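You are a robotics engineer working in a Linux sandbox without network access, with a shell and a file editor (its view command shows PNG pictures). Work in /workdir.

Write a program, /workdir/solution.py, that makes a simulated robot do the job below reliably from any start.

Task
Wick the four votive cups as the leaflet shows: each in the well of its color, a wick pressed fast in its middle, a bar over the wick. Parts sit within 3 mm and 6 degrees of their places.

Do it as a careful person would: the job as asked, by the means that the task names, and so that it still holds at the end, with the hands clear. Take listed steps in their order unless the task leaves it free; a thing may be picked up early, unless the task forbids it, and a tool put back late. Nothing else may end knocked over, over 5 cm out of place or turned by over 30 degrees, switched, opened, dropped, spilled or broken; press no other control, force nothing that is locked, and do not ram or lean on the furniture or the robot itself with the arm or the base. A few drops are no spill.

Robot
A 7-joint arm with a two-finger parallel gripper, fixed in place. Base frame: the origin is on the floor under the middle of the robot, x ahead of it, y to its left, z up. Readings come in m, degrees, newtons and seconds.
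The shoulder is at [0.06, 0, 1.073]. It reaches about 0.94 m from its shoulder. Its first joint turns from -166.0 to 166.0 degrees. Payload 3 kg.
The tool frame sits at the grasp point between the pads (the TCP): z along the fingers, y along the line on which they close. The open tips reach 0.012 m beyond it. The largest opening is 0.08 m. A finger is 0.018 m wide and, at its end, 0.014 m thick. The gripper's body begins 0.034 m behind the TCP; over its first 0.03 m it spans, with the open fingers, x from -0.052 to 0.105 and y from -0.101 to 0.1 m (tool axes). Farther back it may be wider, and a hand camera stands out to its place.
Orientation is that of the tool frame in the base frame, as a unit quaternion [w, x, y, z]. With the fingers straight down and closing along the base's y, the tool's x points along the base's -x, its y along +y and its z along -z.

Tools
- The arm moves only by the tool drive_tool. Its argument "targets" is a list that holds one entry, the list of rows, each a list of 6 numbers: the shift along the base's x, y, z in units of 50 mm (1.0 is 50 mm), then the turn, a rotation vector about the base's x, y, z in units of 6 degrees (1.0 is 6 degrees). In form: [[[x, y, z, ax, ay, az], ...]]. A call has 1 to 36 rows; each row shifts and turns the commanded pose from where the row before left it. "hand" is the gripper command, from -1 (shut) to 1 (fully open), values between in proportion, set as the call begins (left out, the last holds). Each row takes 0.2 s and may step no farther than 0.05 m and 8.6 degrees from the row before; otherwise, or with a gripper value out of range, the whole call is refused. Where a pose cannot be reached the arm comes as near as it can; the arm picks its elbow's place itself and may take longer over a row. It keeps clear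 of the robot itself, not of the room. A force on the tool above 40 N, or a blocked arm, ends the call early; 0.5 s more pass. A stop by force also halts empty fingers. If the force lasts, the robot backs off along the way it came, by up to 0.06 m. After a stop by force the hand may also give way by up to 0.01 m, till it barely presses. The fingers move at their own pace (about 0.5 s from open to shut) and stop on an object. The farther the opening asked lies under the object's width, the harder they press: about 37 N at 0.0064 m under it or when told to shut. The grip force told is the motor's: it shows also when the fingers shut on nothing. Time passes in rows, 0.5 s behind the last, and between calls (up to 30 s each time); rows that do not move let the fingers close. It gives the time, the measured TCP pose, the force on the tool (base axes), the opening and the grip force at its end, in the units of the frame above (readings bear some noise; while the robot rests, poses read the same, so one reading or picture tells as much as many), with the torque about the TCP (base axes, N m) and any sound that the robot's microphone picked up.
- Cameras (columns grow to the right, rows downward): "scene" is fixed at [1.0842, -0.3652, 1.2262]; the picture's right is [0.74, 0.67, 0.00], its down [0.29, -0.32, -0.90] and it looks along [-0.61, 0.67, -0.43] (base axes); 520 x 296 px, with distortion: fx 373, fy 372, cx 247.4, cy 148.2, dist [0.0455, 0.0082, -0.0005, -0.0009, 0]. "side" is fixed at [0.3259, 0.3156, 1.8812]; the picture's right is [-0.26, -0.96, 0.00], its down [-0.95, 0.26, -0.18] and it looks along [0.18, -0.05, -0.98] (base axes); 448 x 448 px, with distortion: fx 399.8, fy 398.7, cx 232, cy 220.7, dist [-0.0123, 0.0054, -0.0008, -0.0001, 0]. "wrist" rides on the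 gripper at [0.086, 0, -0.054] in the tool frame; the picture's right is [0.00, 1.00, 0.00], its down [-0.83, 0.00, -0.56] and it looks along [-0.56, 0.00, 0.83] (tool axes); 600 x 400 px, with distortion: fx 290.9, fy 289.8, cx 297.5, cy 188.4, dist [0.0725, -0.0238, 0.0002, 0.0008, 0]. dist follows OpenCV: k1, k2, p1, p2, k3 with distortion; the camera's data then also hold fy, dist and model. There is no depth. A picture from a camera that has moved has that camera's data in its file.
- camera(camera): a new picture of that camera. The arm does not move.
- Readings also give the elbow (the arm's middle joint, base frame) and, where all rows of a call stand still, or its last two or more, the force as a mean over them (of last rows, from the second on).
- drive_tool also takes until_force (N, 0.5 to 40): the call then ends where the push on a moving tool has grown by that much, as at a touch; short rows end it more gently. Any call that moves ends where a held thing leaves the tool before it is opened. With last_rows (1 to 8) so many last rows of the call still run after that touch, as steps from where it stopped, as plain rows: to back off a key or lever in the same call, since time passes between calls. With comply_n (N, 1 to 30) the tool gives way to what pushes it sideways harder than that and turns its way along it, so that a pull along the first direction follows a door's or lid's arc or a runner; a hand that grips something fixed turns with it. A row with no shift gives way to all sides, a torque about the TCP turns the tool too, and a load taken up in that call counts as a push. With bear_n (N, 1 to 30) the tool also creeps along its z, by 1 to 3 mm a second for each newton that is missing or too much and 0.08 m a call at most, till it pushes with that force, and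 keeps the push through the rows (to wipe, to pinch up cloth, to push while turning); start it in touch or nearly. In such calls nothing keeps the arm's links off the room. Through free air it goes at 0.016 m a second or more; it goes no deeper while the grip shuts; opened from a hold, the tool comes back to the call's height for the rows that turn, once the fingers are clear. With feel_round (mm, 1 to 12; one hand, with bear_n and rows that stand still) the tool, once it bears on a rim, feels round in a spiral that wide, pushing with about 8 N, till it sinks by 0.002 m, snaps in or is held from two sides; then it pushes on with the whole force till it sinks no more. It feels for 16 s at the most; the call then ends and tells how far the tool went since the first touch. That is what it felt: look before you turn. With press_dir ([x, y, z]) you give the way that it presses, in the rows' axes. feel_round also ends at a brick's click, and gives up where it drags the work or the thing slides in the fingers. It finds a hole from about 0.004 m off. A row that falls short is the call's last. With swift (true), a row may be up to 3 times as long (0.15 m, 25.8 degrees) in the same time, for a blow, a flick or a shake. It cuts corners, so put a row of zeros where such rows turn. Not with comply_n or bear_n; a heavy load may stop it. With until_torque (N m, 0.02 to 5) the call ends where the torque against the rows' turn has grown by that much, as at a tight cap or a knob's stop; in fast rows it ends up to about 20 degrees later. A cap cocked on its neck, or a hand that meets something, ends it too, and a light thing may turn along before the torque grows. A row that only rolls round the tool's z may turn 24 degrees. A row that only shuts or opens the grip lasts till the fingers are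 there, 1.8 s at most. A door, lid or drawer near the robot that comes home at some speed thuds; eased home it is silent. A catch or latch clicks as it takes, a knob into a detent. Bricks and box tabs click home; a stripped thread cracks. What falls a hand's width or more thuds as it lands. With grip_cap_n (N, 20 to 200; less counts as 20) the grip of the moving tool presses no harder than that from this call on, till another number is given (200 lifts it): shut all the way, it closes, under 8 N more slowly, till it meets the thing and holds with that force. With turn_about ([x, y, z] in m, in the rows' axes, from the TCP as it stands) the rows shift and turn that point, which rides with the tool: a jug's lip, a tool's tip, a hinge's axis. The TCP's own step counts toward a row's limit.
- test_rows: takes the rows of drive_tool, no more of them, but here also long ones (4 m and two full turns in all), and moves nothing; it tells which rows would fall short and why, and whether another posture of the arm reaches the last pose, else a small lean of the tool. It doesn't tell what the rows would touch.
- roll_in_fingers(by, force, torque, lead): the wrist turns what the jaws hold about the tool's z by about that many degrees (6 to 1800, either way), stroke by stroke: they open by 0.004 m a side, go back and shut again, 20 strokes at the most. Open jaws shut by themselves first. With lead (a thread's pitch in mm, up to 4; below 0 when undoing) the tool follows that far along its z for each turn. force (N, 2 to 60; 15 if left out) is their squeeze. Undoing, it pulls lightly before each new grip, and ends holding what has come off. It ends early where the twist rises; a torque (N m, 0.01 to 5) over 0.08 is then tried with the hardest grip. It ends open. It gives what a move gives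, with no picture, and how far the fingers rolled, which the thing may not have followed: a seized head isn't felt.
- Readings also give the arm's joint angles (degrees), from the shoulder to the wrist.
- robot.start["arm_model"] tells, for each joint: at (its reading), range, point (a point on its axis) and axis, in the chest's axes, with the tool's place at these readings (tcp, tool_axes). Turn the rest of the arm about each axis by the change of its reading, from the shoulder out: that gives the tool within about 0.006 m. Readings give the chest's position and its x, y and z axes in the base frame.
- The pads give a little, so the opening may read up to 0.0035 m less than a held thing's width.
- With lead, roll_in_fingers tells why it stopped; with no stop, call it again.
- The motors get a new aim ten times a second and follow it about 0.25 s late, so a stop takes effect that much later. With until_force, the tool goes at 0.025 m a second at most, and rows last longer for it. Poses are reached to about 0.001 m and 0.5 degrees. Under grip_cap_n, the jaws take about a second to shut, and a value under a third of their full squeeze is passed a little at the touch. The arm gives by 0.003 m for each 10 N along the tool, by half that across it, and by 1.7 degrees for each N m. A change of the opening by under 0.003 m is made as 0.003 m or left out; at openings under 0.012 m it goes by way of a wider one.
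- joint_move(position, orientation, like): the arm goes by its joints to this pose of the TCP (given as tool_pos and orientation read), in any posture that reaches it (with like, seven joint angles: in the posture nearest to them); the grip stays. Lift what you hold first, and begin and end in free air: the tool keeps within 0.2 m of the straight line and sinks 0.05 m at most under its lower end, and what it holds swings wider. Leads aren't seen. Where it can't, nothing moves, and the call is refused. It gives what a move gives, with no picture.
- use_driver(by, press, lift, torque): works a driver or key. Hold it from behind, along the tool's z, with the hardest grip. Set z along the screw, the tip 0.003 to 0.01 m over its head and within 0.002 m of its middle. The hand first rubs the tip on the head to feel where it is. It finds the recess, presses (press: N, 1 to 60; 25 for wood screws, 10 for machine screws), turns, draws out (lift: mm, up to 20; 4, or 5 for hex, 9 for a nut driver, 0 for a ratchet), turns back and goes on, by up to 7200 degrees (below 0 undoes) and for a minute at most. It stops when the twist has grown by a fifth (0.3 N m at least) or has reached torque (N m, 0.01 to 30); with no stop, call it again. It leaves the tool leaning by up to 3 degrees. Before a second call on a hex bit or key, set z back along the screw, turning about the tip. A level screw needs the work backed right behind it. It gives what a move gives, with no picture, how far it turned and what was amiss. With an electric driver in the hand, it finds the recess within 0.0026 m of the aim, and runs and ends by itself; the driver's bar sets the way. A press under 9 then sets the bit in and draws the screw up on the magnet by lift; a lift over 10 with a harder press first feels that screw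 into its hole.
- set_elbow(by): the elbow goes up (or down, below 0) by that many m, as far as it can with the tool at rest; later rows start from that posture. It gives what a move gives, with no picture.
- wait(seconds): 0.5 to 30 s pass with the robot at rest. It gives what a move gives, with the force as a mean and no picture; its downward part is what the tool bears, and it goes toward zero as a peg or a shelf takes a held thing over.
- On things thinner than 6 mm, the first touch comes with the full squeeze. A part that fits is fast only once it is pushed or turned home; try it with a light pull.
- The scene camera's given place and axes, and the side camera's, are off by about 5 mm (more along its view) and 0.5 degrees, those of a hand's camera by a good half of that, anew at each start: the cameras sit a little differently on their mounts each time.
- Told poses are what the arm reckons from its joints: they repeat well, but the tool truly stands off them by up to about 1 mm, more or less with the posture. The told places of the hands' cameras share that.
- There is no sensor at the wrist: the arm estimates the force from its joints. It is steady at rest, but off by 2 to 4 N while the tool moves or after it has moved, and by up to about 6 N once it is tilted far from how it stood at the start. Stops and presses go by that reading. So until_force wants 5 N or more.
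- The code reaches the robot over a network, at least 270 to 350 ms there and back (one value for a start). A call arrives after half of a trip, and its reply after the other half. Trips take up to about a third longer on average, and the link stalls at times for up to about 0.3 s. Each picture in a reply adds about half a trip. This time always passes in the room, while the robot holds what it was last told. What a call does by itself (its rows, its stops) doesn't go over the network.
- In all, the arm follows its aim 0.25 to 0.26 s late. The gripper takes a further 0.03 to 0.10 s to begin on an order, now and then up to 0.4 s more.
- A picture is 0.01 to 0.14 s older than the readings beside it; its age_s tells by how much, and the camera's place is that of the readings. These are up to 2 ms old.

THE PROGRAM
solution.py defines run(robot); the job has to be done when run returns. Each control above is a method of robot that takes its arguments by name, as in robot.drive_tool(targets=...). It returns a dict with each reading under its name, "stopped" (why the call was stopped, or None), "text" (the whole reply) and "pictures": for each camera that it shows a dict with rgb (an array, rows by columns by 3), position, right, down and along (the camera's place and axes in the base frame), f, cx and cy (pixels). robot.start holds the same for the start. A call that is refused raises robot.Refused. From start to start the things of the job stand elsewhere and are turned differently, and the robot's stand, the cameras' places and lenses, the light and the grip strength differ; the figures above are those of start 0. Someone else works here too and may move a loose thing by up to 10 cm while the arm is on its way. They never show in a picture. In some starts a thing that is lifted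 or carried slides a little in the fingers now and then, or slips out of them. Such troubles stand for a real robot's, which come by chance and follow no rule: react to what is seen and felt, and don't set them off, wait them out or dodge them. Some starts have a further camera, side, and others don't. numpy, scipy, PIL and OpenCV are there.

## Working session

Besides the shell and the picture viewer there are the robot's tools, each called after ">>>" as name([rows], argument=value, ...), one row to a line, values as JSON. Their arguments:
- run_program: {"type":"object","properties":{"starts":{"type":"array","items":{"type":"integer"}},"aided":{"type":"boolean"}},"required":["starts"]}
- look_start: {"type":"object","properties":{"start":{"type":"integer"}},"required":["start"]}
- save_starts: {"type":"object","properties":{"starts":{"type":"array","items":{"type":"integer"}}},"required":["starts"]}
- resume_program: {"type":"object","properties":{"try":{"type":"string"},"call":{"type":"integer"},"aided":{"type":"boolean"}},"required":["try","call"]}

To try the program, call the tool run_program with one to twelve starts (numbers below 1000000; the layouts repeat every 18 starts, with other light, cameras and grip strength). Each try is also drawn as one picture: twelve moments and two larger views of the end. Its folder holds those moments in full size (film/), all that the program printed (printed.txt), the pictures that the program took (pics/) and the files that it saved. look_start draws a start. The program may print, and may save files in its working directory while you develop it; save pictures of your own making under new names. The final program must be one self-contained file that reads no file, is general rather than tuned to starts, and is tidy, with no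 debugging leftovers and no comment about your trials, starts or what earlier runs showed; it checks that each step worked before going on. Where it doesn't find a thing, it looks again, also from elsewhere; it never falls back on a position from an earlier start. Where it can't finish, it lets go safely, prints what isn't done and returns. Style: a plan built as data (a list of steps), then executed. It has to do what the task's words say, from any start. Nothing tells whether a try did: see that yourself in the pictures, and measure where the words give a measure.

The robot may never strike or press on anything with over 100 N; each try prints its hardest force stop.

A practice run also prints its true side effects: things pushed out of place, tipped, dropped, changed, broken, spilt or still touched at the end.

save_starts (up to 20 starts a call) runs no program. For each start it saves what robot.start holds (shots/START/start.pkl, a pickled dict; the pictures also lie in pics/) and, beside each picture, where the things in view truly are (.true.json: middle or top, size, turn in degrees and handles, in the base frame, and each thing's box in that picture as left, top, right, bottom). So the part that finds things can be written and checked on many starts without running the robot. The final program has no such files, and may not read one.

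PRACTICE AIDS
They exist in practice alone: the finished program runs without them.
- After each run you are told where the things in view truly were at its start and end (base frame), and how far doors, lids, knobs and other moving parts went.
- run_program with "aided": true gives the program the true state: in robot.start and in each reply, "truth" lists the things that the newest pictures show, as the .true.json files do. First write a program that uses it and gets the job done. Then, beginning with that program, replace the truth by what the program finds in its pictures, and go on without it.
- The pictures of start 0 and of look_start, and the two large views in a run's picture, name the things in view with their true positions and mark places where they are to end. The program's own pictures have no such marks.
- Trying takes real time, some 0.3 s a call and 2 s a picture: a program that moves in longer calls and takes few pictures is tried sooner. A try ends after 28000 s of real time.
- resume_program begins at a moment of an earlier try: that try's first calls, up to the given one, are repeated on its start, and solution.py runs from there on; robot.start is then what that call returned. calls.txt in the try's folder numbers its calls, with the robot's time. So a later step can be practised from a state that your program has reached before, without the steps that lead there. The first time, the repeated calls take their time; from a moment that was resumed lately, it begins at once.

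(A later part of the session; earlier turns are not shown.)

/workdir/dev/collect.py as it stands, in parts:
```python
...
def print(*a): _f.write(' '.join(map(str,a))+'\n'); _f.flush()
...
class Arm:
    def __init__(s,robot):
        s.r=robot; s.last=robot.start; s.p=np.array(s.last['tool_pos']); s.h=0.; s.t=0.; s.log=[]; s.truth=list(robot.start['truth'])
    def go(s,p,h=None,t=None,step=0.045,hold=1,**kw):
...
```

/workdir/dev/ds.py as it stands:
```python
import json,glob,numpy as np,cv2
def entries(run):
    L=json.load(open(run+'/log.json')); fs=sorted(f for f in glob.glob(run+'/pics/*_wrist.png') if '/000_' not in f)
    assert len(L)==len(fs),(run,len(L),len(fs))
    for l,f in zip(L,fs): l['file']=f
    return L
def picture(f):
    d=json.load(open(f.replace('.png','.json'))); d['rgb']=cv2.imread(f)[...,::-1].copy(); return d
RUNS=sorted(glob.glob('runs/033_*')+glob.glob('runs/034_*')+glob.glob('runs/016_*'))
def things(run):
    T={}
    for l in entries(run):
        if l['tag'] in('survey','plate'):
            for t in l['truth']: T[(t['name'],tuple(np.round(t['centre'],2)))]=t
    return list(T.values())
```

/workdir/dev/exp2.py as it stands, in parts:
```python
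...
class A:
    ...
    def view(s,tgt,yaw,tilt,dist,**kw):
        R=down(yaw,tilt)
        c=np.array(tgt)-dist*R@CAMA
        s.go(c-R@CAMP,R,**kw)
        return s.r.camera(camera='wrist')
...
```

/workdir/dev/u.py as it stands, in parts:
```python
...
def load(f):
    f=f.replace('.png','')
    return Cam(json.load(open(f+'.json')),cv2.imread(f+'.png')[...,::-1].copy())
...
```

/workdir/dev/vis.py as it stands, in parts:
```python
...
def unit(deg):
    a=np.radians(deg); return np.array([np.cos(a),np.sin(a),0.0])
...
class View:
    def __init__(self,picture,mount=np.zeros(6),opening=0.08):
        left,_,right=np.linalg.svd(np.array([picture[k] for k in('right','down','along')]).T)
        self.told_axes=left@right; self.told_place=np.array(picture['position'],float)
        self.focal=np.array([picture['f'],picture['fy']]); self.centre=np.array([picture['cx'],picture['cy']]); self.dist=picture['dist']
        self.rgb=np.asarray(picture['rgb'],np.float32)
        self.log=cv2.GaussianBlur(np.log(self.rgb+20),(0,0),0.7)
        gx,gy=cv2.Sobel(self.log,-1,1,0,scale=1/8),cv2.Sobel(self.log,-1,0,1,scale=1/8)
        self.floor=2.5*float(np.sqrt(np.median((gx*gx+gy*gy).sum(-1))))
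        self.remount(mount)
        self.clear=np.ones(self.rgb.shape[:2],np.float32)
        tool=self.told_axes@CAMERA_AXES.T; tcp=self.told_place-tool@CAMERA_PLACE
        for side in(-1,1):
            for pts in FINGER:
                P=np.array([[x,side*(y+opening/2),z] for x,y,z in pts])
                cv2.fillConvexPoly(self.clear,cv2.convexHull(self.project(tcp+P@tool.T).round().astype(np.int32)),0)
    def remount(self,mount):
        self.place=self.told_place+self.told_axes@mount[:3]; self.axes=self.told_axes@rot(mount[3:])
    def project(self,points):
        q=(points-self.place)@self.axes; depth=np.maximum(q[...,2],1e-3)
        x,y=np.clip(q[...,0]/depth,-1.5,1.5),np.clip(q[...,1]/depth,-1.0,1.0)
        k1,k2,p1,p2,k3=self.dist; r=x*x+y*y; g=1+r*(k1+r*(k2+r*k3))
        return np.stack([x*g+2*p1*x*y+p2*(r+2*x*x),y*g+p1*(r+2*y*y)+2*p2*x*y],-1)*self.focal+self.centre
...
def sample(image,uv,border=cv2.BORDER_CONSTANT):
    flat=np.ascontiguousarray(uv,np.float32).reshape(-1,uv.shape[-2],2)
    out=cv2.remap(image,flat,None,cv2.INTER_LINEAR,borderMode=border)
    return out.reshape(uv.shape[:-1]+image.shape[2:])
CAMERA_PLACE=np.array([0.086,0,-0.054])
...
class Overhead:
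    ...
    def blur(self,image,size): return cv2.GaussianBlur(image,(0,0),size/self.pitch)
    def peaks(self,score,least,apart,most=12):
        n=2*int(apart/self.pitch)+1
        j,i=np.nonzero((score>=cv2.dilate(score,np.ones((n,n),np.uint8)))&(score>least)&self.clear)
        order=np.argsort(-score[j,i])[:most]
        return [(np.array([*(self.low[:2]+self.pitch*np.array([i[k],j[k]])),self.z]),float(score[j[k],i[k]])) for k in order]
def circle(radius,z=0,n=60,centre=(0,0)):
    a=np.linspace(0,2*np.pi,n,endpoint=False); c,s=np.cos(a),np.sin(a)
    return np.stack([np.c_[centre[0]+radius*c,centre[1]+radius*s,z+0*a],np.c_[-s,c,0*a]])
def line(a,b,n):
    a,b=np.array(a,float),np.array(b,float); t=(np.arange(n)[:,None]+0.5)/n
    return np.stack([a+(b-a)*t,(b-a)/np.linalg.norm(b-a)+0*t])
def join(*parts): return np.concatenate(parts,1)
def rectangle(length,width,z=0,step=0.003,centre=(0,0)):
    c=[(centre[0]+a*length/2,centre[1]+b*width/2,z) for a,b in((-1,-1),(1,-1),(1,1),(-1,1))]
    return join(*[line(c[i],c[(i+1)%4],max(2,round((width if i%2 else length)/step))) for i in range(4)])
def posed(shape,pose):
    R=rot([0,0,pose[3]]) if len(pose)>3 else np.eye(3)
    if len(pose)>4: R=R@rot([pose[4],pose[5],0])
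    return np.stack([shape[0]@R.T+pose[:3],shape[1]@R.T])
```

```bash
cd /workdir; cat >> dev/vis.py <<'E'
def across(view,shape):
    uv=view.project(shape[0]); d=view.project(shape[0]+1e-4*shape[1])-uv
    return uv,d[...,::-1]*[1,-1]/(np.linalg.norm(d,axis=-1,keepdims=True)+1e-12)
def agreement(view,shape):
    uv,n=across(view,shape); t=n[...,::-1]*[1,-1]
    e=[((sample(view.log,uv+d)-sample(view.log,uv-d))**2).sum(-1)/2.0 for d in(0.7*n,0.7*t)]
    return (e[0]-e[1])/(e[0]+e[1]+view.floor**2)*(sample(view.clear,uv)>0.99)
def ridge(view,shape,width):
    uv,n=across(view,shape); w=(width*view.focal[0]/np.linalg.norm(shape[0]-view.place,axis=-1)*0.5+1.5)[...,None]
    mid,a,b=(sample(view.log,uv+k*w*n) for k in(0,-1,1))
    e=np.maximum((a-mid)*(b-mid),0).sum(-1)
    return e/(e+view.floor**2)*(sample(view.clear,uv)>0.99)
E
cat > dev/t4.py <<'E'
import sys,time; sys.path.insert(0,'dev')
from ds import *; from vis import *
rows=[]; miss=[]
yaws=np.arange(0,180,2.)
BARS=np.stack([posed(rectangle(0.074,0.016),[0,0,0,y]) for y in yaws],1)
def name(T,p,tol=0.012):
    t=min(T,key=lambda t:np.linalg.norm(np.array(t['centre'][:2])-p[:2])); d=np.linalg.norm(np.array(t['centre'][:2])-p[:2])
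    return t if d<tol else None
W=[]
for r in RUNS:
    T=things(r)
    for l in entries(r):
        if l['tag'] not in('survey','hover','plate'): continue
        v=View(picture(l['file']),opening=l['opening']); o=Overhead(v,0.754)
        g=o.log[...,0]; dog=o.blur(g,0.004)-o.blur(g,0.001); dog*=o.blur(o.log[...,0]-o.log[...,2],0.005)>0.15
        got=[]
        for p,s in o.peaks(dog,0.05,0.006,400):
            sc=agreement(v,np.stack([BARS[0]+p,BARS[1]])).mean(-1); k=sc.argmax()
            t=name(T,p,0.012); isb=t is not None and 'bar' in t['name']
            if sc[k]>0.3 or isb: rows.append((r[9:],l['file'][-13:-10],isb,round(s,2),round(float(sc[k]),2),round((yaws[k]-t['yaw']+90)%180-90) if isb else None,v.project(p).round()))
        o=Overhead(v,0.742); b=o.log[...,2]-o.log[...,0]; dog=o.blur(b,0.005)-o.blur(b,0.014)
        for p,s in o.peaks(dog,0.01,0.012,60):
            t=name(T,p,0.012); isw=t is not None and 'wick' in t['name']
            off=np.array([(a,b,0) for a in range(-2,3) for b in range(-2,3)])*o.pitch*0.8
            c=circle(0.0095,n=24); a=agreement(v,np.stack([c[0]+p+off[:,None],c[1]+0*off[:,None]])).mean(-1)
            c=line([0,0,0.008],[0,0,0.07],24); rd=ridge(v,np.stack([c[0]+p+off[:,None],c[1]+0*off[:,None]]),0.0024).mean(-1)
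            k=(a+rd).argmax()
            W.append((r[9:],l['file'][-13:-10],isw,round(s,3),round(float(a[k]),2),round(float(rd[k]),2),v.project(p).round()))
for b in(True,False):
    R=[r for r in rows if r[2]==b]; print('bar',b,len(R),np.percentile([r[3:5] for r in R],[0,1,5,10,25,50,90,95,99,100],axis=0).T.round(2))
    R=[r for r in W if r[2]==b]; print('wick',b,len(R),np.percentile([r[3:6] for r in R],[0,1,5,10,25,50,90,95,99,100],axis=0).T.round(2))
import pickle; pickle.dump((rows,W),open('dev/t4.pkl','wb'))
im=np.full((500,1500,3),255,np.uint8)
for b in(False,True):
    col=(0,0,255) if b else (160,160,160)
    for r in rows:
        if r[2]==b: cv2.circle(im,(int(r[3]*400),int(500-r[4]*500)),2,col,-1)
    for r in W:
        if r[2]==b: cv2.circle(im,(500+int(r[3]*2000),int(500-r[4]*500)),2,col,-1); cv2.circle(im,(1000+int(r[5]*500),int(500-r[4]*500)),2,col,-1)
for y in range(0,500,50): im[y]=220
im[:,[500,1000]]=0
cv2.imwrite('dev/a.png',im)
E
time python3 dev/t4.py
```

```text
bar True 762 [[0.05 0.06 0.07 0.08 0.1  0.16 0.47 0.6  0.78 0.95]
 [0.05 0.1  0.13 0.15 0.21 0.46 0.92 0.94 0.96 0.98]]
wick True 419 [[0.05 0.08 0.1  0.1  0.12 0.12 0.14 0.15 0.18 0.25]
 [0.04 0.14 0.35 0.44 0.52 0.62 0.84 0.87 0.9  0.95]
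 [0.   0.   0.03 0.12 0.62 0.91 0.99 0.99 1.   1.  ]]
bar False 7870 [[0.05 0.05 0.06 0.07 0.1  0.15 0.29 0.34 0.45 0.76]
 [0.3  0.3  0.3  0.31 0.32 0.36 0.46 0.5  0.56 0.87]]
wick False 12948 [[ 0.01  0.01  0.01  0.02  0.03  0.05  0.18  0.25  0.4   0.61]
 [-0.38 -0.11 -0.02  0.02  0.08  0.15  0.32  0.39  0.56  0.89]
 [ 0.    0.    0.    0.01  0.04  0.1   0.35  0.48  0.76  1.  ]]
real	1m57.455s
user	1m51.948s
sys	0m4.058s
```

View /workdir/dev/a.png

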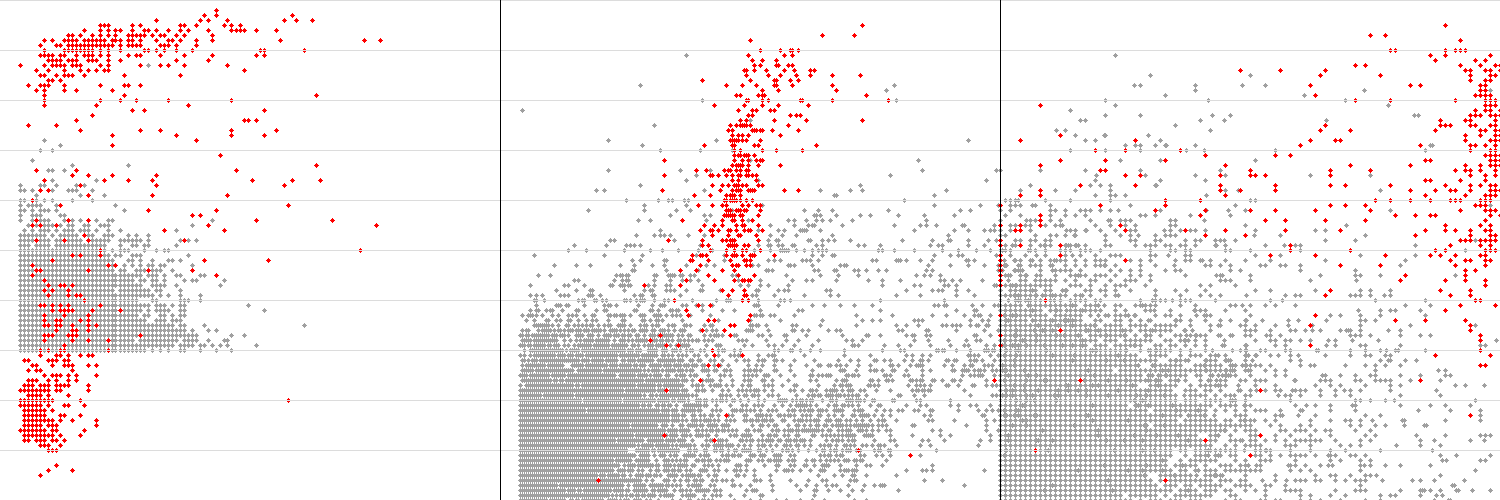

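```bash
cd /workdir; cat >> dev/vis.py <<'E'
def shifted(shape,offsets):
    return np.stack(np.broadcast_arrays(shape[0]+offsets[...,None,:],shape[1]))
def lattice(step,n): return step*np.array([(a,b,0) for a in range(-n,n+1) for b in range(-n,n+1)])
def colours(view,points): return sample(view.log,view.project(points)[None],cv2.BORDER_REPLICATE)[0]
BAR_TOP=rectangle(0.074,0.016)
YAWS=np.arange(0,180,2.)
BAR_TURNS=np.stack([posed(BAR_TOP,[0,0,0,y]) for y in YAWS],1)
def find_bars(view):
    o=Overhead(view,0.754); red=o.log[...,0]
    holes=(o.blur(red,0.004)-o.blur(red,0.001))*(o.blur(red-o.log[...,2],0.005)>0.15)
    ring=circle(0.0055,n=12)[0]; out=[]
    for p,_ in o.peaks(holes,0.05,0.006,400):
        around=colours(view,ring+p)[:,0]
        if np.percentile(around,20)-colours(view,p[None])[0,0]<0.06: continue
        s=agreement(view,shifted(BAR_TURNS,p)).mean(-1); k=s.argmax()
        if s[k]>0.5: out.append((np.array([*p,YAWS[k]]),float(s[k])))
    return out
def find_wicks(view):
    o=Overhead(view,0.742); blue=o.log[...,2]-o.log[...,0]; out=[]
    for p,_ in o.peaks(o.blur(blue,0.005)-o.blur(blue,0.014),0.04,0.012,80):
        inner,outer=(colours(view,circle(r,n=24)[0]+p) for r in(0.006,0.015))
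        step=(inner-outer)@[-1,0,1]; tint=np.median(inner-inner[:,1:2],0); wood=np.median(outer-outer[:,1:2],0)
        even=np.mean(np.abs(step-np.median(step))<0.35*np.median(step))
        spots=p+lattice(0.8*o.pitch,2)
        tab=agreement(view,shifted(circle(0.0095,n=24),spots)).mean(-1)
        rod=ridge(view,shifted(line([0,0,0.008],[0,0,0.07],24),spots),0.0024).mean(-1); k=(tab+rod).argmax()
        out.append((spots[k],np.array([tab[k],rod[k],even,np.median(step),tint[0],tint[2],wood[0]-view.wood[0],wood[2]-view.wood[2],np.median(inner[:,1])-np.median(outer[:,1])])))
    return out
E
sed -i 's/^        self.remount(mount)$/        few=self.log[::4,::4].reshape(-1,3); self.wood=np.median(few-few[:,1:2],0)\n        self.remount(mount)/' dev/vis.py
cat > dev/t4.py <<'E'
import sys,time; sys.path.insert(0,'dev')
from ds import *; from vis import *
from multiprocessing import Pool
cv2.setNumThreads(1)
def name(T,p,tol=0.012):
    t=min(T,key=lambda t:np.linalg.norm(np.array(t['centre'][:2])-p[:2])); d=np.linalg.norm(np.array(t['centre'][:2])-p[:2])
    return t if d<tol else None
def crop(v,p):
    u=v.project(p[:3]); return cv2.getRectSubPix(v.rgb.astype(np.uint8),(60,60),tuple(map(float,u)))
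def one(r):
    T=things(r); B=[];W=[]
    for l in entries(r):
        if l['tag'] not in('survey','hover','plate'): continue
        v=View(picture(l['file']),opening=l['opening'])
        for p,s in find_bars(v):
            t=name(T,p); B.append((r,l['tag'],t if t is not None and 'bar' in t['name'] else None,s,crop(v,p)))
        for p,s in find_wicks(v):
            t=name(T,p); W.append((r,l['tag'],t if t is not None and 'wick' in t['name'] else None,s,crop(v,p) if s[0]>0.25 or t else None))
    return B,W
R=Pool(2).map(one,RUNS); B=sum((r[0] for r in R),[]); W=sum((r[1] for r in R),[])
import pickle; pickle.dump((B,W),open('dev/t4.pkl','wb'))
E
time python3 dev/t4.py; python3 - <<'E'
import pickle,numpy as np,cv2
np.set_printoptions(suppress=True,linewidth=200)
B,W=pickle.load(open('dev/t4.pkl','rb'))
for b in(True,False):
    print('bar',b,np.histogram([r[3] for r in B if (r[2] is not None)==b],np.arange(.5,1.01,.05))[0])
    X=np.array([r[3] for r in W if (r[2] is not None)==b]); print(len(X)); print(np.percentile(X,[0,1,5,25,50,75,95,99,100],axis=0).T.round(2))
E
```

```text
bar True [  9  12  16   9  11  15  30  97 145  18]
422
[[ 0.04  0.14  0.34  0.52  0.62  0.74  0.87  0.9   0.95]
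 [ 0.    0.    0.    0.62  0.91  0.97  0.99  1.    1.  ]
 [ 0.    0.42  0.75  0.92  1.    1.    1.    1.    1.  ]
 [ 0.03  0.11  0.16  0.19  0.2   0.21  0.25  0.29  0.32]
 [-0.01 -0.    0.    0.02  0.04  0.05  0.08  0.08  0.11]
 [-0.19 -0.12 -0.11 -0.08 -0.06 -0.04 -0.01 -0.    0.  ]
 [-0.1  -0.08 -0.01 -0.01 -0.    0.    0.01  0.01  0.02]
 [-0.04 -0.03 -0.02 -0.01 -0.    0.01  0.02  0.03  0.06]
 [-0.22 -0.17 -0.12 -0.01  0.09  0.22  0.37  0.42  0.5 ]]
bar False [149  30  18   5   1   0   0   1   0   0]
7875
[[-0.38 -0.12 -0.02  0.1   0.17  0.26  0.45  0.6   0.89]
 [ 0.    0.    0.    0.04  0.11  0.23  0.54  0.84  1.  ]
 [ 0.    0.    0.    0.12  0.17  0.29  0.62  0.75  1.  ]
 [-0.02  0.    0.    0.01  0.03  0.11  0.4   0.65  0.96]
 [-0.43 -0.36 -0.23  0.02  0.06  0.11  0.18  0.42  0.85]
 [-0.64 -0.5  -0.3  -0.18 -0.09 -0.04  0.2   0.38  0.5 ]
 [-0.47 -0.36 -0.2  -0.07 -0.01  0.01  0.11  0.41  0.82]
 [-0.54 -0.35 -0.2  -0.01  0.02  0.12  0.21  0.43  0.58]
 [-1.14 -0.57 -0.28 -0.01  0.02  0.08  0.29  0.52  1.03]]
real	0m48.114s
user	1m25.519s
sys	0m3.773s
```

```bash
cd /workdir; python3 - <<'E'
import pickle,numpy as np,cv2
np.set_printoptions(suppress=True,linewidth=200)
B,W=pickle.load(open('dev/t4.pkl','rb'))
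def sc(x):
    ok=0.09<x[3]<0.4 and abs(x[4]-0.04)<0.1 and abs(x[5]+0.06)<0.12 and abs(x[6])<0.1 and abs(x[7])<0.1
    return (x[0]+0.5*x[1]+x[2])/2.5*ok
for b in(True,False): print(b,np.histogram([sc(r[3]) for r in W if (r[2] is not None)==b],np.r_[0,np.arange(.4,1.01,.05)])[0])
F=sorted([r for r in W if r[2] is None and r[4] is not None],key=lambda r:-sc(r[3]))[:20]
Tt=sorted([r for r in W if r[2] is not None],key=lambda r:sc(r[3]))[:40]
FB=sorted([r for r in B if r[2] is None],key=lambda r:-r[3])[:20]
ims=[]
for r in F+Tt+FB:
    im=cv2.resize(r[4][...,::-1],None,fx=1.5,fy=1.5); s=r[3] if np.isscalar(r[3]) else sc(r[3]); cv2.putText(im,'%.2f %s'%(s,r[0][-2:]),(1,10),0,0.4,(255,0,0),1); ims.append(im)
cv2.imwrite('dev/a.png',np.vstack([np.hstack(ims[i:i+20]) for i in range(0,80,20)]))
import collections
for n,L,f,th in(('wick',W,sc,0.62),('bar',B,float,0.7)):
    c=collections.Counter((r[0][-2:],tuple(r[2]['centre'][:2])) for r in L if r[2] and r[1]=='survey' and f(r[3])>th)
    print(n,{k:sorted(v for kk,v in c.items() if kk[0]==k) for k in sorted(set(k[0] for k in c))})
E
```

```text
True [ 9  5  7 11 14 13 31 45 83 80 64 59  1]
False [7806   29   21    9    7    0    1    1    1    0    0    0    0]
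wick {'20': [2, 2, 3, 4], '21': [2, 2, 2, 4], '36': [2, 2, 2, 4], '37': [3, 3, 3, 4], '38': [2, 3, 3, 3], '40': [1, 3, 3, 4], '41': [1, 2, 2, 3], '42': [2, 2, 4, 4], '43': [1, 3, 3, 4], '44': [1, 2, 2, 2], '45': [3, 4, 4, 4], '46': [2, 3, 4, 4], '47': [3, 3, 3, 3], '48': [2, 2, 3], '49': [1, 2, 3, 4], '50': [2, 2, 3, 4], '51': [2, 2, 2, 3], '52': [2, 3, 3, 4], '53': [1, 2, 2, 3]}
bar {'20': [2, 2, 3, 3], '21': [1, 2, 3, 4], '36': [2, 3, 3, 4], '37': [1, 2, 3, 3], '38': [1, 2, 3, 4], '40': [2, 3, 3, 4], '41': [1, 2, 3, 4], '42': [2, 3, 3, 4], '43': [2, 3, 3, 4], '44': [2, 3, 4, 4], '45': [1, 3, 3, 4], '46': [3, 3, 3, 4], '47': [2, 2, 2, 3], '48': [1, 2, 3, 3], '49': [2, 2, 3, 4], '50': [1, 3, 4, 4], '51': [2, 2, 2, 4], '52': [2, 3, 4, 4], '53': [2, 2, 3, 4]}
```

View /workdir/dev/a.png

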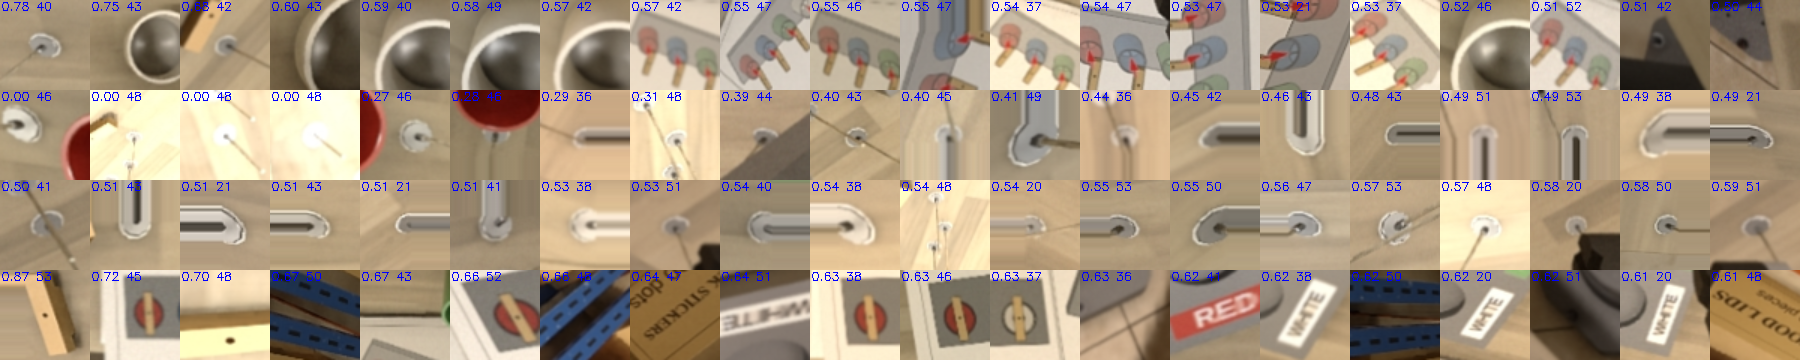

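```bash
cd /workdir; python3 - <<'E'
import sys; sys.path.insert(0,'dev')
from ds import *
L=entries('runs/016_start21'); M=entries('runs/016_start20')
def cr(l,x,y,w,h,s): return cv2.resize(cv2.imread(l['file'])[y:y+h,x:x+w],None,fx=s,fy=s,interpolation=cv2.INTER_CUBIC)
a=np.hstack([cr(L[20],190,260,200,140,3),cr(L[49],200,100,200,140,3),cr(L[76],200,240,200,140,3)])
b=np.hstack([cr(L[47],250,130,100,120,3.5)[:420,:350],cr(L[49],250,240,100,120,3.5)[:420,:350],cr(L[77],20,140,160,140,3)[:420,:480],cr(L[77],380,140,207,140,3)[:420,:620]])
cv2.imwrite('dev/a.png',np.vstack([a,b]))
E
```

```text
(no output)
```

View /workdir/dev/a.png

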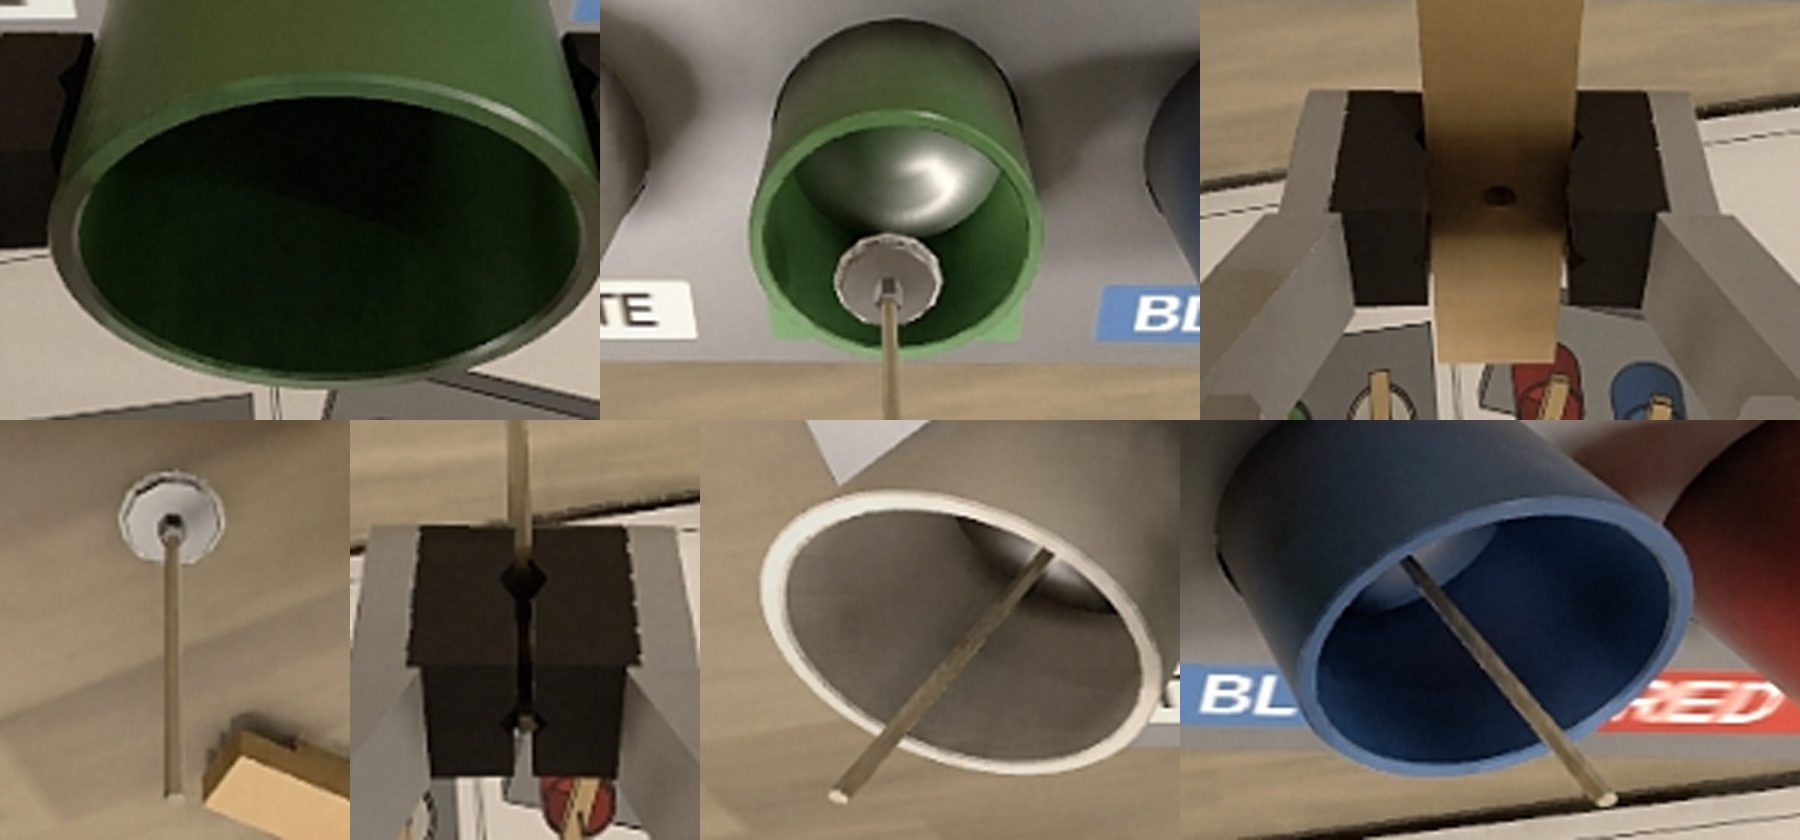

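```bash
cd /workdir; cat >> dev/vis.py <<'E'
def seek(view,shape,reach,width=None):
    """Shift in px along each normal to the nearest clear edge (or middle of a rod), and its weight."""
    uv,n=across(view,shape); steps=np.arange(-reach-0.5,reach+0.6,0.5)
    along=uv[:,None]+steps[:,None]*n[:,None]
    tone=lambda d: sample(view.tone,along+d[:,None],cv2.BORDER_REPLICATE)
    if width is None: power=((tone(0.6*n)-tone(-0.6*n))**2).sum(-1)
    else:
        w=0.5*width*view.focal[0]/np.linalg.norm(shape[0]-view.place,axis=-1,keepdims=True); w=np.maximum(w,0.9)
        power=np.sqrt(((tone((w+0.6)*n)-tone((w-0.6)*n))**2).sum(-1)*((tone(-(w+0.6)*n)-tone(-(w-0.6)*n))**2).sum(-1))
    strength=np.sqrt(power)
    peak=(strength[:,1:-1]>=strength[:,:-2])&(strength[:,1:-1]>=strength[:,2:])
    k=1+np.argmax(peak*strength[:,1:-1]*np.exp(-(steps[1:-1]/reach)**2),1); i=np.arange(len(k))
    a,b,c=strength[i,k-1],strength[i,k],strength[i,k+1]
    shift=steps[k]+0.25*(a-c)/np.minimum(a-2*b+c,-1e-9)*peak[i,k-1]
    level=sample(view.tone,uv[None])[0].mean(-1)
    weight=peak[i,k-1]*b*b/(b*b+(view.floor*level*0.7)**2+1e-9)*(sample(view.clear,uv[None])[0]>0.99)
    return uv,n,shift,weight
def fit(model,guess,spread,reaches=(4,3,2,1.5,1.5,1.5)):
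    """model(params) -> [(view, shape, width)]"""
    guess=np.array(guess,float); spread=np.array(spread,float); x=np.zeros(len(guess)); free=np.nonzero(spread)[0]
    for reach in reaches:
        found=[seek(v,s,reach,w) for v,s,w in model(guess+x*spread)]
        uv,n,shift,weight=(np.concatenate(a) for a in zip(*found))
        J=np.zeros((len(uv),len(x)))
        for i in free:
            y=x.copy(); y[i]+=1e-3
            J[:,i]=((np.concatenate([v.project(s[0]) for v,s,_ in model(guess+y*spread)])-uv)*n).sum(-1)/1e-3
        d=np.zeros(len(x))
        for _ in range(6):
            w=weight/(1+((shift-J@d)/(0.3*reach))**2)**2
            d=np.linalg.solve(J.T@(J*w[:,None])+np.eye(len(x)),J.T@(w*shift)-x)
        x+=d
    model(guess+x*spread)
    return guess+x*spread,float(np.mean(weight*(np.abs(shift-J@d)<0.8)))
COLOURS=('white','green','blue','red')
def colour_name(log):
    r,g,b=log
    if r-g>0.45 and g-b<0.45: return 'red'
    if g-r>0.07 and g-b>0.2: return 'green'
    if b-r>0.15: return 'blue'
    if abs(r-g)<0.25 and abs(g-b)<0.36: return 'white'
SLOTS=np.array([-0.129,-0.043,0.043,0.129])
def plate_shape(well_v=0.0125,well_r=0.0287,label_v=-0.038,ll=0.066,lw=0.018,L=0.35,W=0.11,pitch=1,step=0.004):
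    return join(rectangle(L,W,0,step*1.5),*[circle(well_r,0,int(0.18/step),(u*pitch,well_v)) for u in SLOTS],*[rectangle(ll,lw,0,step,(u*pitch,label_v)) for u in SLOTS])
PLATE=plate_shape()
def find_plates(view):
    o=Overhead(view,0.76); r,g,b=np.moveaxis(o.log,-1,0); labels=[]
    for vivid in(r-g-0.35,np.minimum(g-r,g-b)-0.02,b-r-0.03):
        mask=cv2.morphologyEx(((vivid>0)&o.clear).astype(np.uint8),cv2.MORPH_CLOSE,np.ones((5,5),np.uint8))
        for c in cv2.findContours(mask,cv2.RETR_EXTERNAL,cv2.CHAIN_APPROX_SIMPLE)[0]:
            mid,size,_=cv2.minAreaRect(c)
            if abs(max(size)*o.pitch-0.066)<0.012 and abs(min(size)*o.pitch-0.018)<0.008: labels.append(o.low+o.pitch*np.array([*mid,0]))
    out=[]
    for a in labels:
        for b in labels:
            gap=np.linalg.norm(b-a)/0.086; k=round(gap)
            if k in(1,2,3) and abs(gap-k)<0.08:
                yaw=np.degrees(np.arctan2(*(b-a)[1::-1]))
                for u in SLOTS[:4-k]:
                    pose=np.array([*(a-u*unit(yaw)+0.038*unit(yaw+90))[:2],0.76,yaw])
                    out.append((pose,float(agreement(view,posed(PLATE,pose)[:,None]).mean())))
    return sorted(out,key=lambda f:-f[1])
E
sed -i 's/^        self.log=cv2.GaussianBlur.*/&; self.tone=cv2.GaussianBlur(self.rgb+20,(0,0),0.7)/' dev/vis.py
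cat > dev/t5.py <<'E'
import sys,time,pickle; sys.path.insert(0,'dev')
from ds import *; from vis import *
from multiprocessing import Pool
np.set_printoptions(precision=2,suppress=True,linewidth=200)
cv2.setNumThreads(1)
def one(r):
    T=things(r); pl=[t for t in T if 'plate' in t['name']][0]; V=[]; S=[]
    for l in entries(r):
        if l['tag'] not in('survey','plate'): continue
        v=View(picture(l['file']),opening=l['opening']); f=find_plates(v)
        if f: 
            S.append((round(f[0][1],2),round(np.linalg.norm(f[0][0][:2]-pl['centre'][:2])*1000),round((f[0][0][3]-pl['yaw']+180)%360-180),round(f[1][1],2)))
            if f[0][1]>0.35: V.append((v,f[0][0],l['tag']))
    # each view alone, then together
    poses=[fit(lambda p:[(v,posed(PLATE,p),None)],[*p0,0,0],[.01,.01,.01,2,1,1])[0] for v,p0,_ in V]
    from scipy.optimize import least_squares
    P=rectangle(0.3,0.1,0,0.05)[0]
    def res(x):
        out=[]
        for (v,_,_),p in zip(V,poses):
            v.remount(np.zeros(6)); a=v.project(posed(np.stack([P,P]),p)[0]); v.remount(x[:6]); out.append((v.project(posed(np.stack([P,P]),[x[6],x[7],0.76,x[8]])[0])-a).ravel()*np.linalg.norm(v.place-p[:3])/0.29)
        return np.r_[np.concatenate(out)/3,x[:3]/0.004,x[3:6]/0.4]
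    s=least_squares(res,np.r_[np.zeros(6),poses[0][[0,1,3]]],x_scale=[.001]*3+[.1]*3+[.001,.001,.1]); x=s.x; rms=np.sqrt(np.mean(res(x)[:-6]**2))*3
    def model(p):
        for v,_,_ in V: v.remount(p[:6])
        sh=posed(plate_shape(*p[9:]),[p[6],p[7],0.76,p[8]]); return [(v,sh,None) for v,_,_ in V]
    y,q=fit(model,np.r_[x,0.0125,0.0287,-0.038,0.066,0.018,0.35,0.11,1],[.003]*3+[.3]*3+[.003,.003,1]+[.002]*7+[0.005],(3,2,1.5,1.5,1.5))
    return r,S,len(V),x,rms,y,q,pl
out=Pool(2).map(one,RUNS)
for r,S,n,x,rms,y,q,pl in out:
    print(r[-2:],n,'mount',x[:3]*1000,x[3:6],'rms %.2f'%rms,'err',(x[6:8]-pl['centre'][:2])*1000,'|',y[:3]*1000,y[3:6],y[9:-1]*1000,round(y[-1],4),round(q,2))
print([s for o in out[:6] for s in o[1]])
pickle.dump({o[0]:o[5][:9] for o in out},open('dev/mounts.pkl','wb'))
E
time python3 dev/t5.py
```

```text
multiprocessing.pool.RemoteTraceback: 
"""
Traceback (most recent call last):
  File "/workdir/dev/t5.py", line 27, in one
    y,q=fit(model,np.r_[x,0.0125,0.0287,-0.038,0.066,0.018,0.35,0.11,1],[.003]*3+[.3]*3+[.003,.003,1]+[.002]*7+[0.005],(3,2,1.5,1.5,1.5))
        ~~~^^^^^^^^^^^^^^^^^^^^^^^^^^^^^^^^^^^^^^^^^^^^^^^^^^^^^^^^^^^^^^^^^^^^^^^^^^^^^^^^^^^^^^^^^^^^^^^^^^^^^^^^^^^^^^^^^^^^^^^^^^^^^^
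  File "/workdir/dev/vis.py", line 153, in fit
    J[:,i]=((np.concatenate([v.project(s[0]) for v,s,_ in model(guess+y*spread)])-uv)*n).sum(-1)/1e-3
             ~~~~~~~~~~~~~~~~~~~~~~~~~~~~~~~~~~~~~~~~~~~~~~~~~~~~~~~~~~~~~~~~~~~~^~~
ValueError: operands could not be broadcast together with shapes (3500,2) (3444,2) 
"""

The above exception was the direct cause of the following exception:

Traceback (most recent call last):
  File "/workdir/dev/t5.py", line 29, in <module>
    out=Pool(2).map(one,RUNS)
ValueError: operands could not be broadcast together with shapes (3500,2) (3444,2) 

real	0m3.706s
user	0m5.903s
sys	0m0.593s
```

```bash
cd /workdir; python3 - <<'E'
s=open('dev/vis.py').read()
s=s.replace("max(2,round((width if i%2 else length)/step))","max(2,round(round(width if i%2 else length,2)/step+0.01))")
s=s.replace("rectangle(L,W,0,step*1.5)","rectangle(0.35,0.11,0,step*1.5)*[L/0.35,W/0.11,1]").replace("rectangle(ll,lw,0,step,(u*pitch,label_v))","posed(rectangle(0.066,0.018,0,step)*[ll/0.066,lw/0.018,1],[u*pitch,label_v,0])")
open('dev/vis.py','w').write(s)
E
time python3 dev/t5.py
```

```text
20 7 mount [ 3.31 -0.99 -3.31] [-0.14  0.02 -0.05] rms 0.30 err [0.15 0.3 ] | [ 3.05 -1.12 -3.26] [-0.17  0.06 -0.07] [ 12.07  28.8  -37.16  65.87  18.59 350.61 110.13] 0.9998 0.79
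21 5 mount [ 0.13  0.24 -5.84] [0.2  0.   0.02] rms 0.26 err [-0.53  1.29] | [-0.21  0.39 -5.92] [0.21 0.04 0.03] [ 12.02  28.89 -37.31  65.81  18.6  350.13 109.86] 0.9997 0.81
36 6 mount [-0.5  -0.34 -6.07] [-0.01  0.19  0.08] rms 0.26 err [-0.6  -0.85] | [-0.69 -0.53 -6.21] [-0.03  0.21  0.12] [ 12.05  29.06 -37.45  66.29  18.64 350.33 110.32] 0.9971 0.75
37 7 mount [ 1.12  0.56 -6.36] [-0.07 -0.29 -0.02] rms 0.25 err [-0.99  0.12] | [ 1.63  0.45 -6.5 ] [-0.1  -0.39  0.01] [ 12.08  28.83 -37.21  65.87  18.59 350.13 110.16] 0.9996 0.86
38 7 mount [ 1.84 -1.1   3.51] [ 0.02 -0.05  0.22] rms 0.31 err [-1.1  -0.81] | [ 1.98 -0.81  3.76] [ 0.07 -0.08  0.24] [ 12.11  28.82 -37.14  65.6   18.66 349.73 110.06] 0.9982 0.83
40 7 mount [-2.63  1.4  -6.9 ] [-0.32  0.06 -0.26] rms 0.37 err [-0.51 -0.98] | [-2.89  2.   -6.64] [-0.21  0.09 -0.31] [ 11.87  28.86 -36.89  65.81  18.55 350.   109.78] 0.9988 0.88
41 7 mount [-1.25 -2.71 -3.91] [-0.1  -0.   -0.21] rms 0.27 err [ 0.56 -0.99] | [-1.51 -3.07 -3.86] [-0.18  0.05 -0.24] [ 12.08  28.97 -37.4   65.73  18.57 350.26 109.77] 0.9983 0.85
42 7 mount [-1.94 -1.26 -5.21] [-0.36  0.44  0.08] rms 0.36 err [-0.04 -0.06] | [-2.35 -2.2  -4.9 ] [-0.52  0.5   0.06] [ 11.98  28.93 -37.21  66.07  18.56 349.73 109.85] 0.998 0.84
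43 7 mount [ 0.41  3.15 -0.34] [-0.27 -0.03  0.3 ] rms 0.45 err [0.01 0.25] | [0.22 3.8  0.35] [-0.14  0.    0.27] [ 11.79  28.88 -36.9   65.96  18.5  349.23 109.46] 0.9971 0.87
44 7 mount [-0.16  0.22 -0.35] [-0.18 -0.06  0.15] rms 0.34 err [-0.08 -0.05] | [0.14 0.83 0.02] [-0.06 -0.12  0.1 ] [ 11.8   28.95 -37.07  66.    18.52 349.97 109.76] 0.9983 0.84
45 7 mount [-0.22  0.67 -0.1 ] [-0.3  -0.08  0.07] rms 0.28 err [-0.64 -0.46] | [-0.56  0.48 -0.12] [-0.34 -0.01  0.05] [ 12.13  28.93 -37.33  65.77  18.68 350.19 110.02] 0.9993 0.81
46 7 mount [ 1.74  1.75 -0.29] [-0.01  0.23 -0.26] rms 0.29 err [-0.59 -0.8 ] | [1.54 2.12 0.12] [ 0.06  0.25 -0.26] [ 11.96  28.81 -37.11  65.72  18.53 349.8  109.9 ] 0.998 0.88
47 6 mount [-1.28  2.21 -3.33] [-0.2   0.32 -0.11] rms 0.35 err [-0.08  0.09] | [-1.47  1.94 -2.9 ] [-0.24  0.35 -0.06] [ 11.83  28.89 -37.07  66.03  18.53 350.26 109.79] 0.9998 0.81
48 8 mount [-1.59  0.46  4.58] [ 0.36  0.04 -0.07] rms 0.33 err [ 1.8  -0.67] | [-1.28  0.67  5.33] [ 0.37  0.02 -0.09] [ 11.79  28.68 -37.12  65.69  18.35 349.35 110.01] 0.9971 0.73
49 7 mount [1.01 1.67 4.49] [-0.25  0.07 -0.2 ] rms 0.45 err [ 0.05 -0.27] | [0.64 1.26 5.64] [-0.33  0.1  -0.24] [ 11.81  28.74 -37.16  65.6   18.57 348.74 109.72] 0.996 0.8
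50 7 mount [ 0.66 -0.77  2.15] [-0.05  0.15 -0.01] rms 0.32 err [0.26 0.33] | [ 0.4  -0.32  2.68] [0.03 0.19 0.01] [ 11.96  28.84 -37.11  65.85  18.49 349.42 109.7 ] 0.9979 0.89
51 7 mount [-0.52 -0.21 -1.74] [-0.25 -0.29  0.18] rms 0.35 err [-1.23  0.23] | [-0.63 -0.14 -1.57] [-0.22 -0.27  0.13] [ 11.83  29.   -37.05  65.77  18.52 350.71 110.16] 0.9997 0.86
52 7 mount [ 1.9   0.47 -0.37] [-0.02 -0.15 -0.1 ] rms 0.66 err [ 1.33 -0.18] | [2.03 1.8  0.45] [ 0.21 -0.12 -0.17] [ 11.68  28.86 -36.73  65.83  18.53 348.89 109.34] 0.9958 0.79
53 7 mount [1.7  2.24 2.42] [-0.13  0.48 -0.27] rms 0.40 err [ 0.35 -1.27] | [1.75 2.48 2.81] [-0.08  0.47 -0.32] [ 11.82  28.83 -36.95  66.15  18.58 349.81 109.68] 0.9994 0.8
[(0.41, 2, 0, 0.4), (0.5, 4, 0, 0.5), (0.71, 5, 0, 0.47), (0.64, 4, 0, 0.63), (0.66, 4, 0, 0.66), (0.63, 3, 0, 0.63), (0.52, 2, 0, 0.5), (0.53, 3, -1, 0.38), (0.64, 2, -1, 0.64), (0.54, 2, -1, 0.46), (0.4, 4, -1, 0.36), (0.5, 3, -1, 0.49), (0.61, 3, 1, 0.59), (0.54, 6, 0, 0.52), (0.56, 4, 0, 0.55), (0.39, 3, 0, 0.37), (0.55, 2, 0, 0.55), (0.57, 3, 0, 0.57), (0.58, 2, 0, 0.51), (0.63, 1, 0, 0.63), (0.51, 4, 0, 0.51), (0.19, 95, 1, 0.19), (0.43, 2, 0, 0.43), (0.51, 2, 0, 0.5), (0.54, 2, 0, 0.54), (0.48, 2, 0, 0.47), (0.58, 2, 1, 0.54), (0.77, 2, 1, 0.77), (0.72, 4, 0, 0.72), (0.62, 3, 0, 0.52), (0.76, 3, 1, 0.76), (0.76, 1, 0, 0.72), (0.68, 3, 1, 0.68), (0.52, 3, -1, 0.52), (0.6, 5, -1, 0.47), (0.6, 8, -1, 0.6), (0.51, 2, 0, 0.5), (0.44, 5, 0, 0.39), (0.45, 4, -1, 0.45), (0.48, 5, 0, 0.45)]
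real	0m10.734s
user	0m19.628s
sys	0m1.245s
```

```bash
cd /workdir; python3 - <<'E'
s=open('dev/vis.py').read()
s=s.replace("well_v=0.0125,well_r=0.0287,label_v=-0.038,ll=0.066,lw=0.018","well_v=0.012,well_r=0.0288,label_v=-0.0371,ll=0.0659,lw=0.0185").replace("+0.038*unit(yaw+90)","+0.0371*unit(yaw+90)")
s=s.replace("tcp=self.told_place-tool@CAMERA_PLACE","tcp=self.told_place-tool@CAMERA_PLACE; self.tool,self.tcp=tool,tcp")
open('dev/vis.py','w').write(s)
E
python3 - <<'E'
import sys,pickle; sys.path.insert(0,'dev')
from ds import *; from vis import *
M=pickle.load(open('dev/mounts.pkl','rb')); ims=[]
for r in RUNS[2:]+RUNS[:1]:
    l=entries(r)[3]; v=View(picture(l['file']),M[r][:6],l['opening'])
    y,z=np.meshgrid(np.r_[np.arange(-0.060,-0.034,0.0002),np.arange(0.034,0.060,0.0002)],np.arange(0.02,-0.03,-0.0002))
    im=sample(v.rgb,v.project(v.tcp+np.stack([0*y+0.009,y,z],-1)@v.tool.T)); im=(255*(im/255)**0.6).astype(np.uint8)[...,::-1].copy()
    for zz in(0.012,0,-0.006): im[int((0.02-zz)/0.0002),::4]=(0,255,0)
    for c in(100,160,50,210): im[::4,c]=(0,255,0)
    cv2.putText(im,r[-2:],(110,15),0,0.5,(0,0,255),1); ims.append(im)
    if r==RUNS[2]: print(v.tcp-l['tool_pos'])
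cv2.imwrite('dev/a.png',np.vstack([np.hstack(ims[i:i+6]) for i in(0,6,12)]))
E
```

```text
[-0.00043157 -0.00091214 -0.00032985]
```

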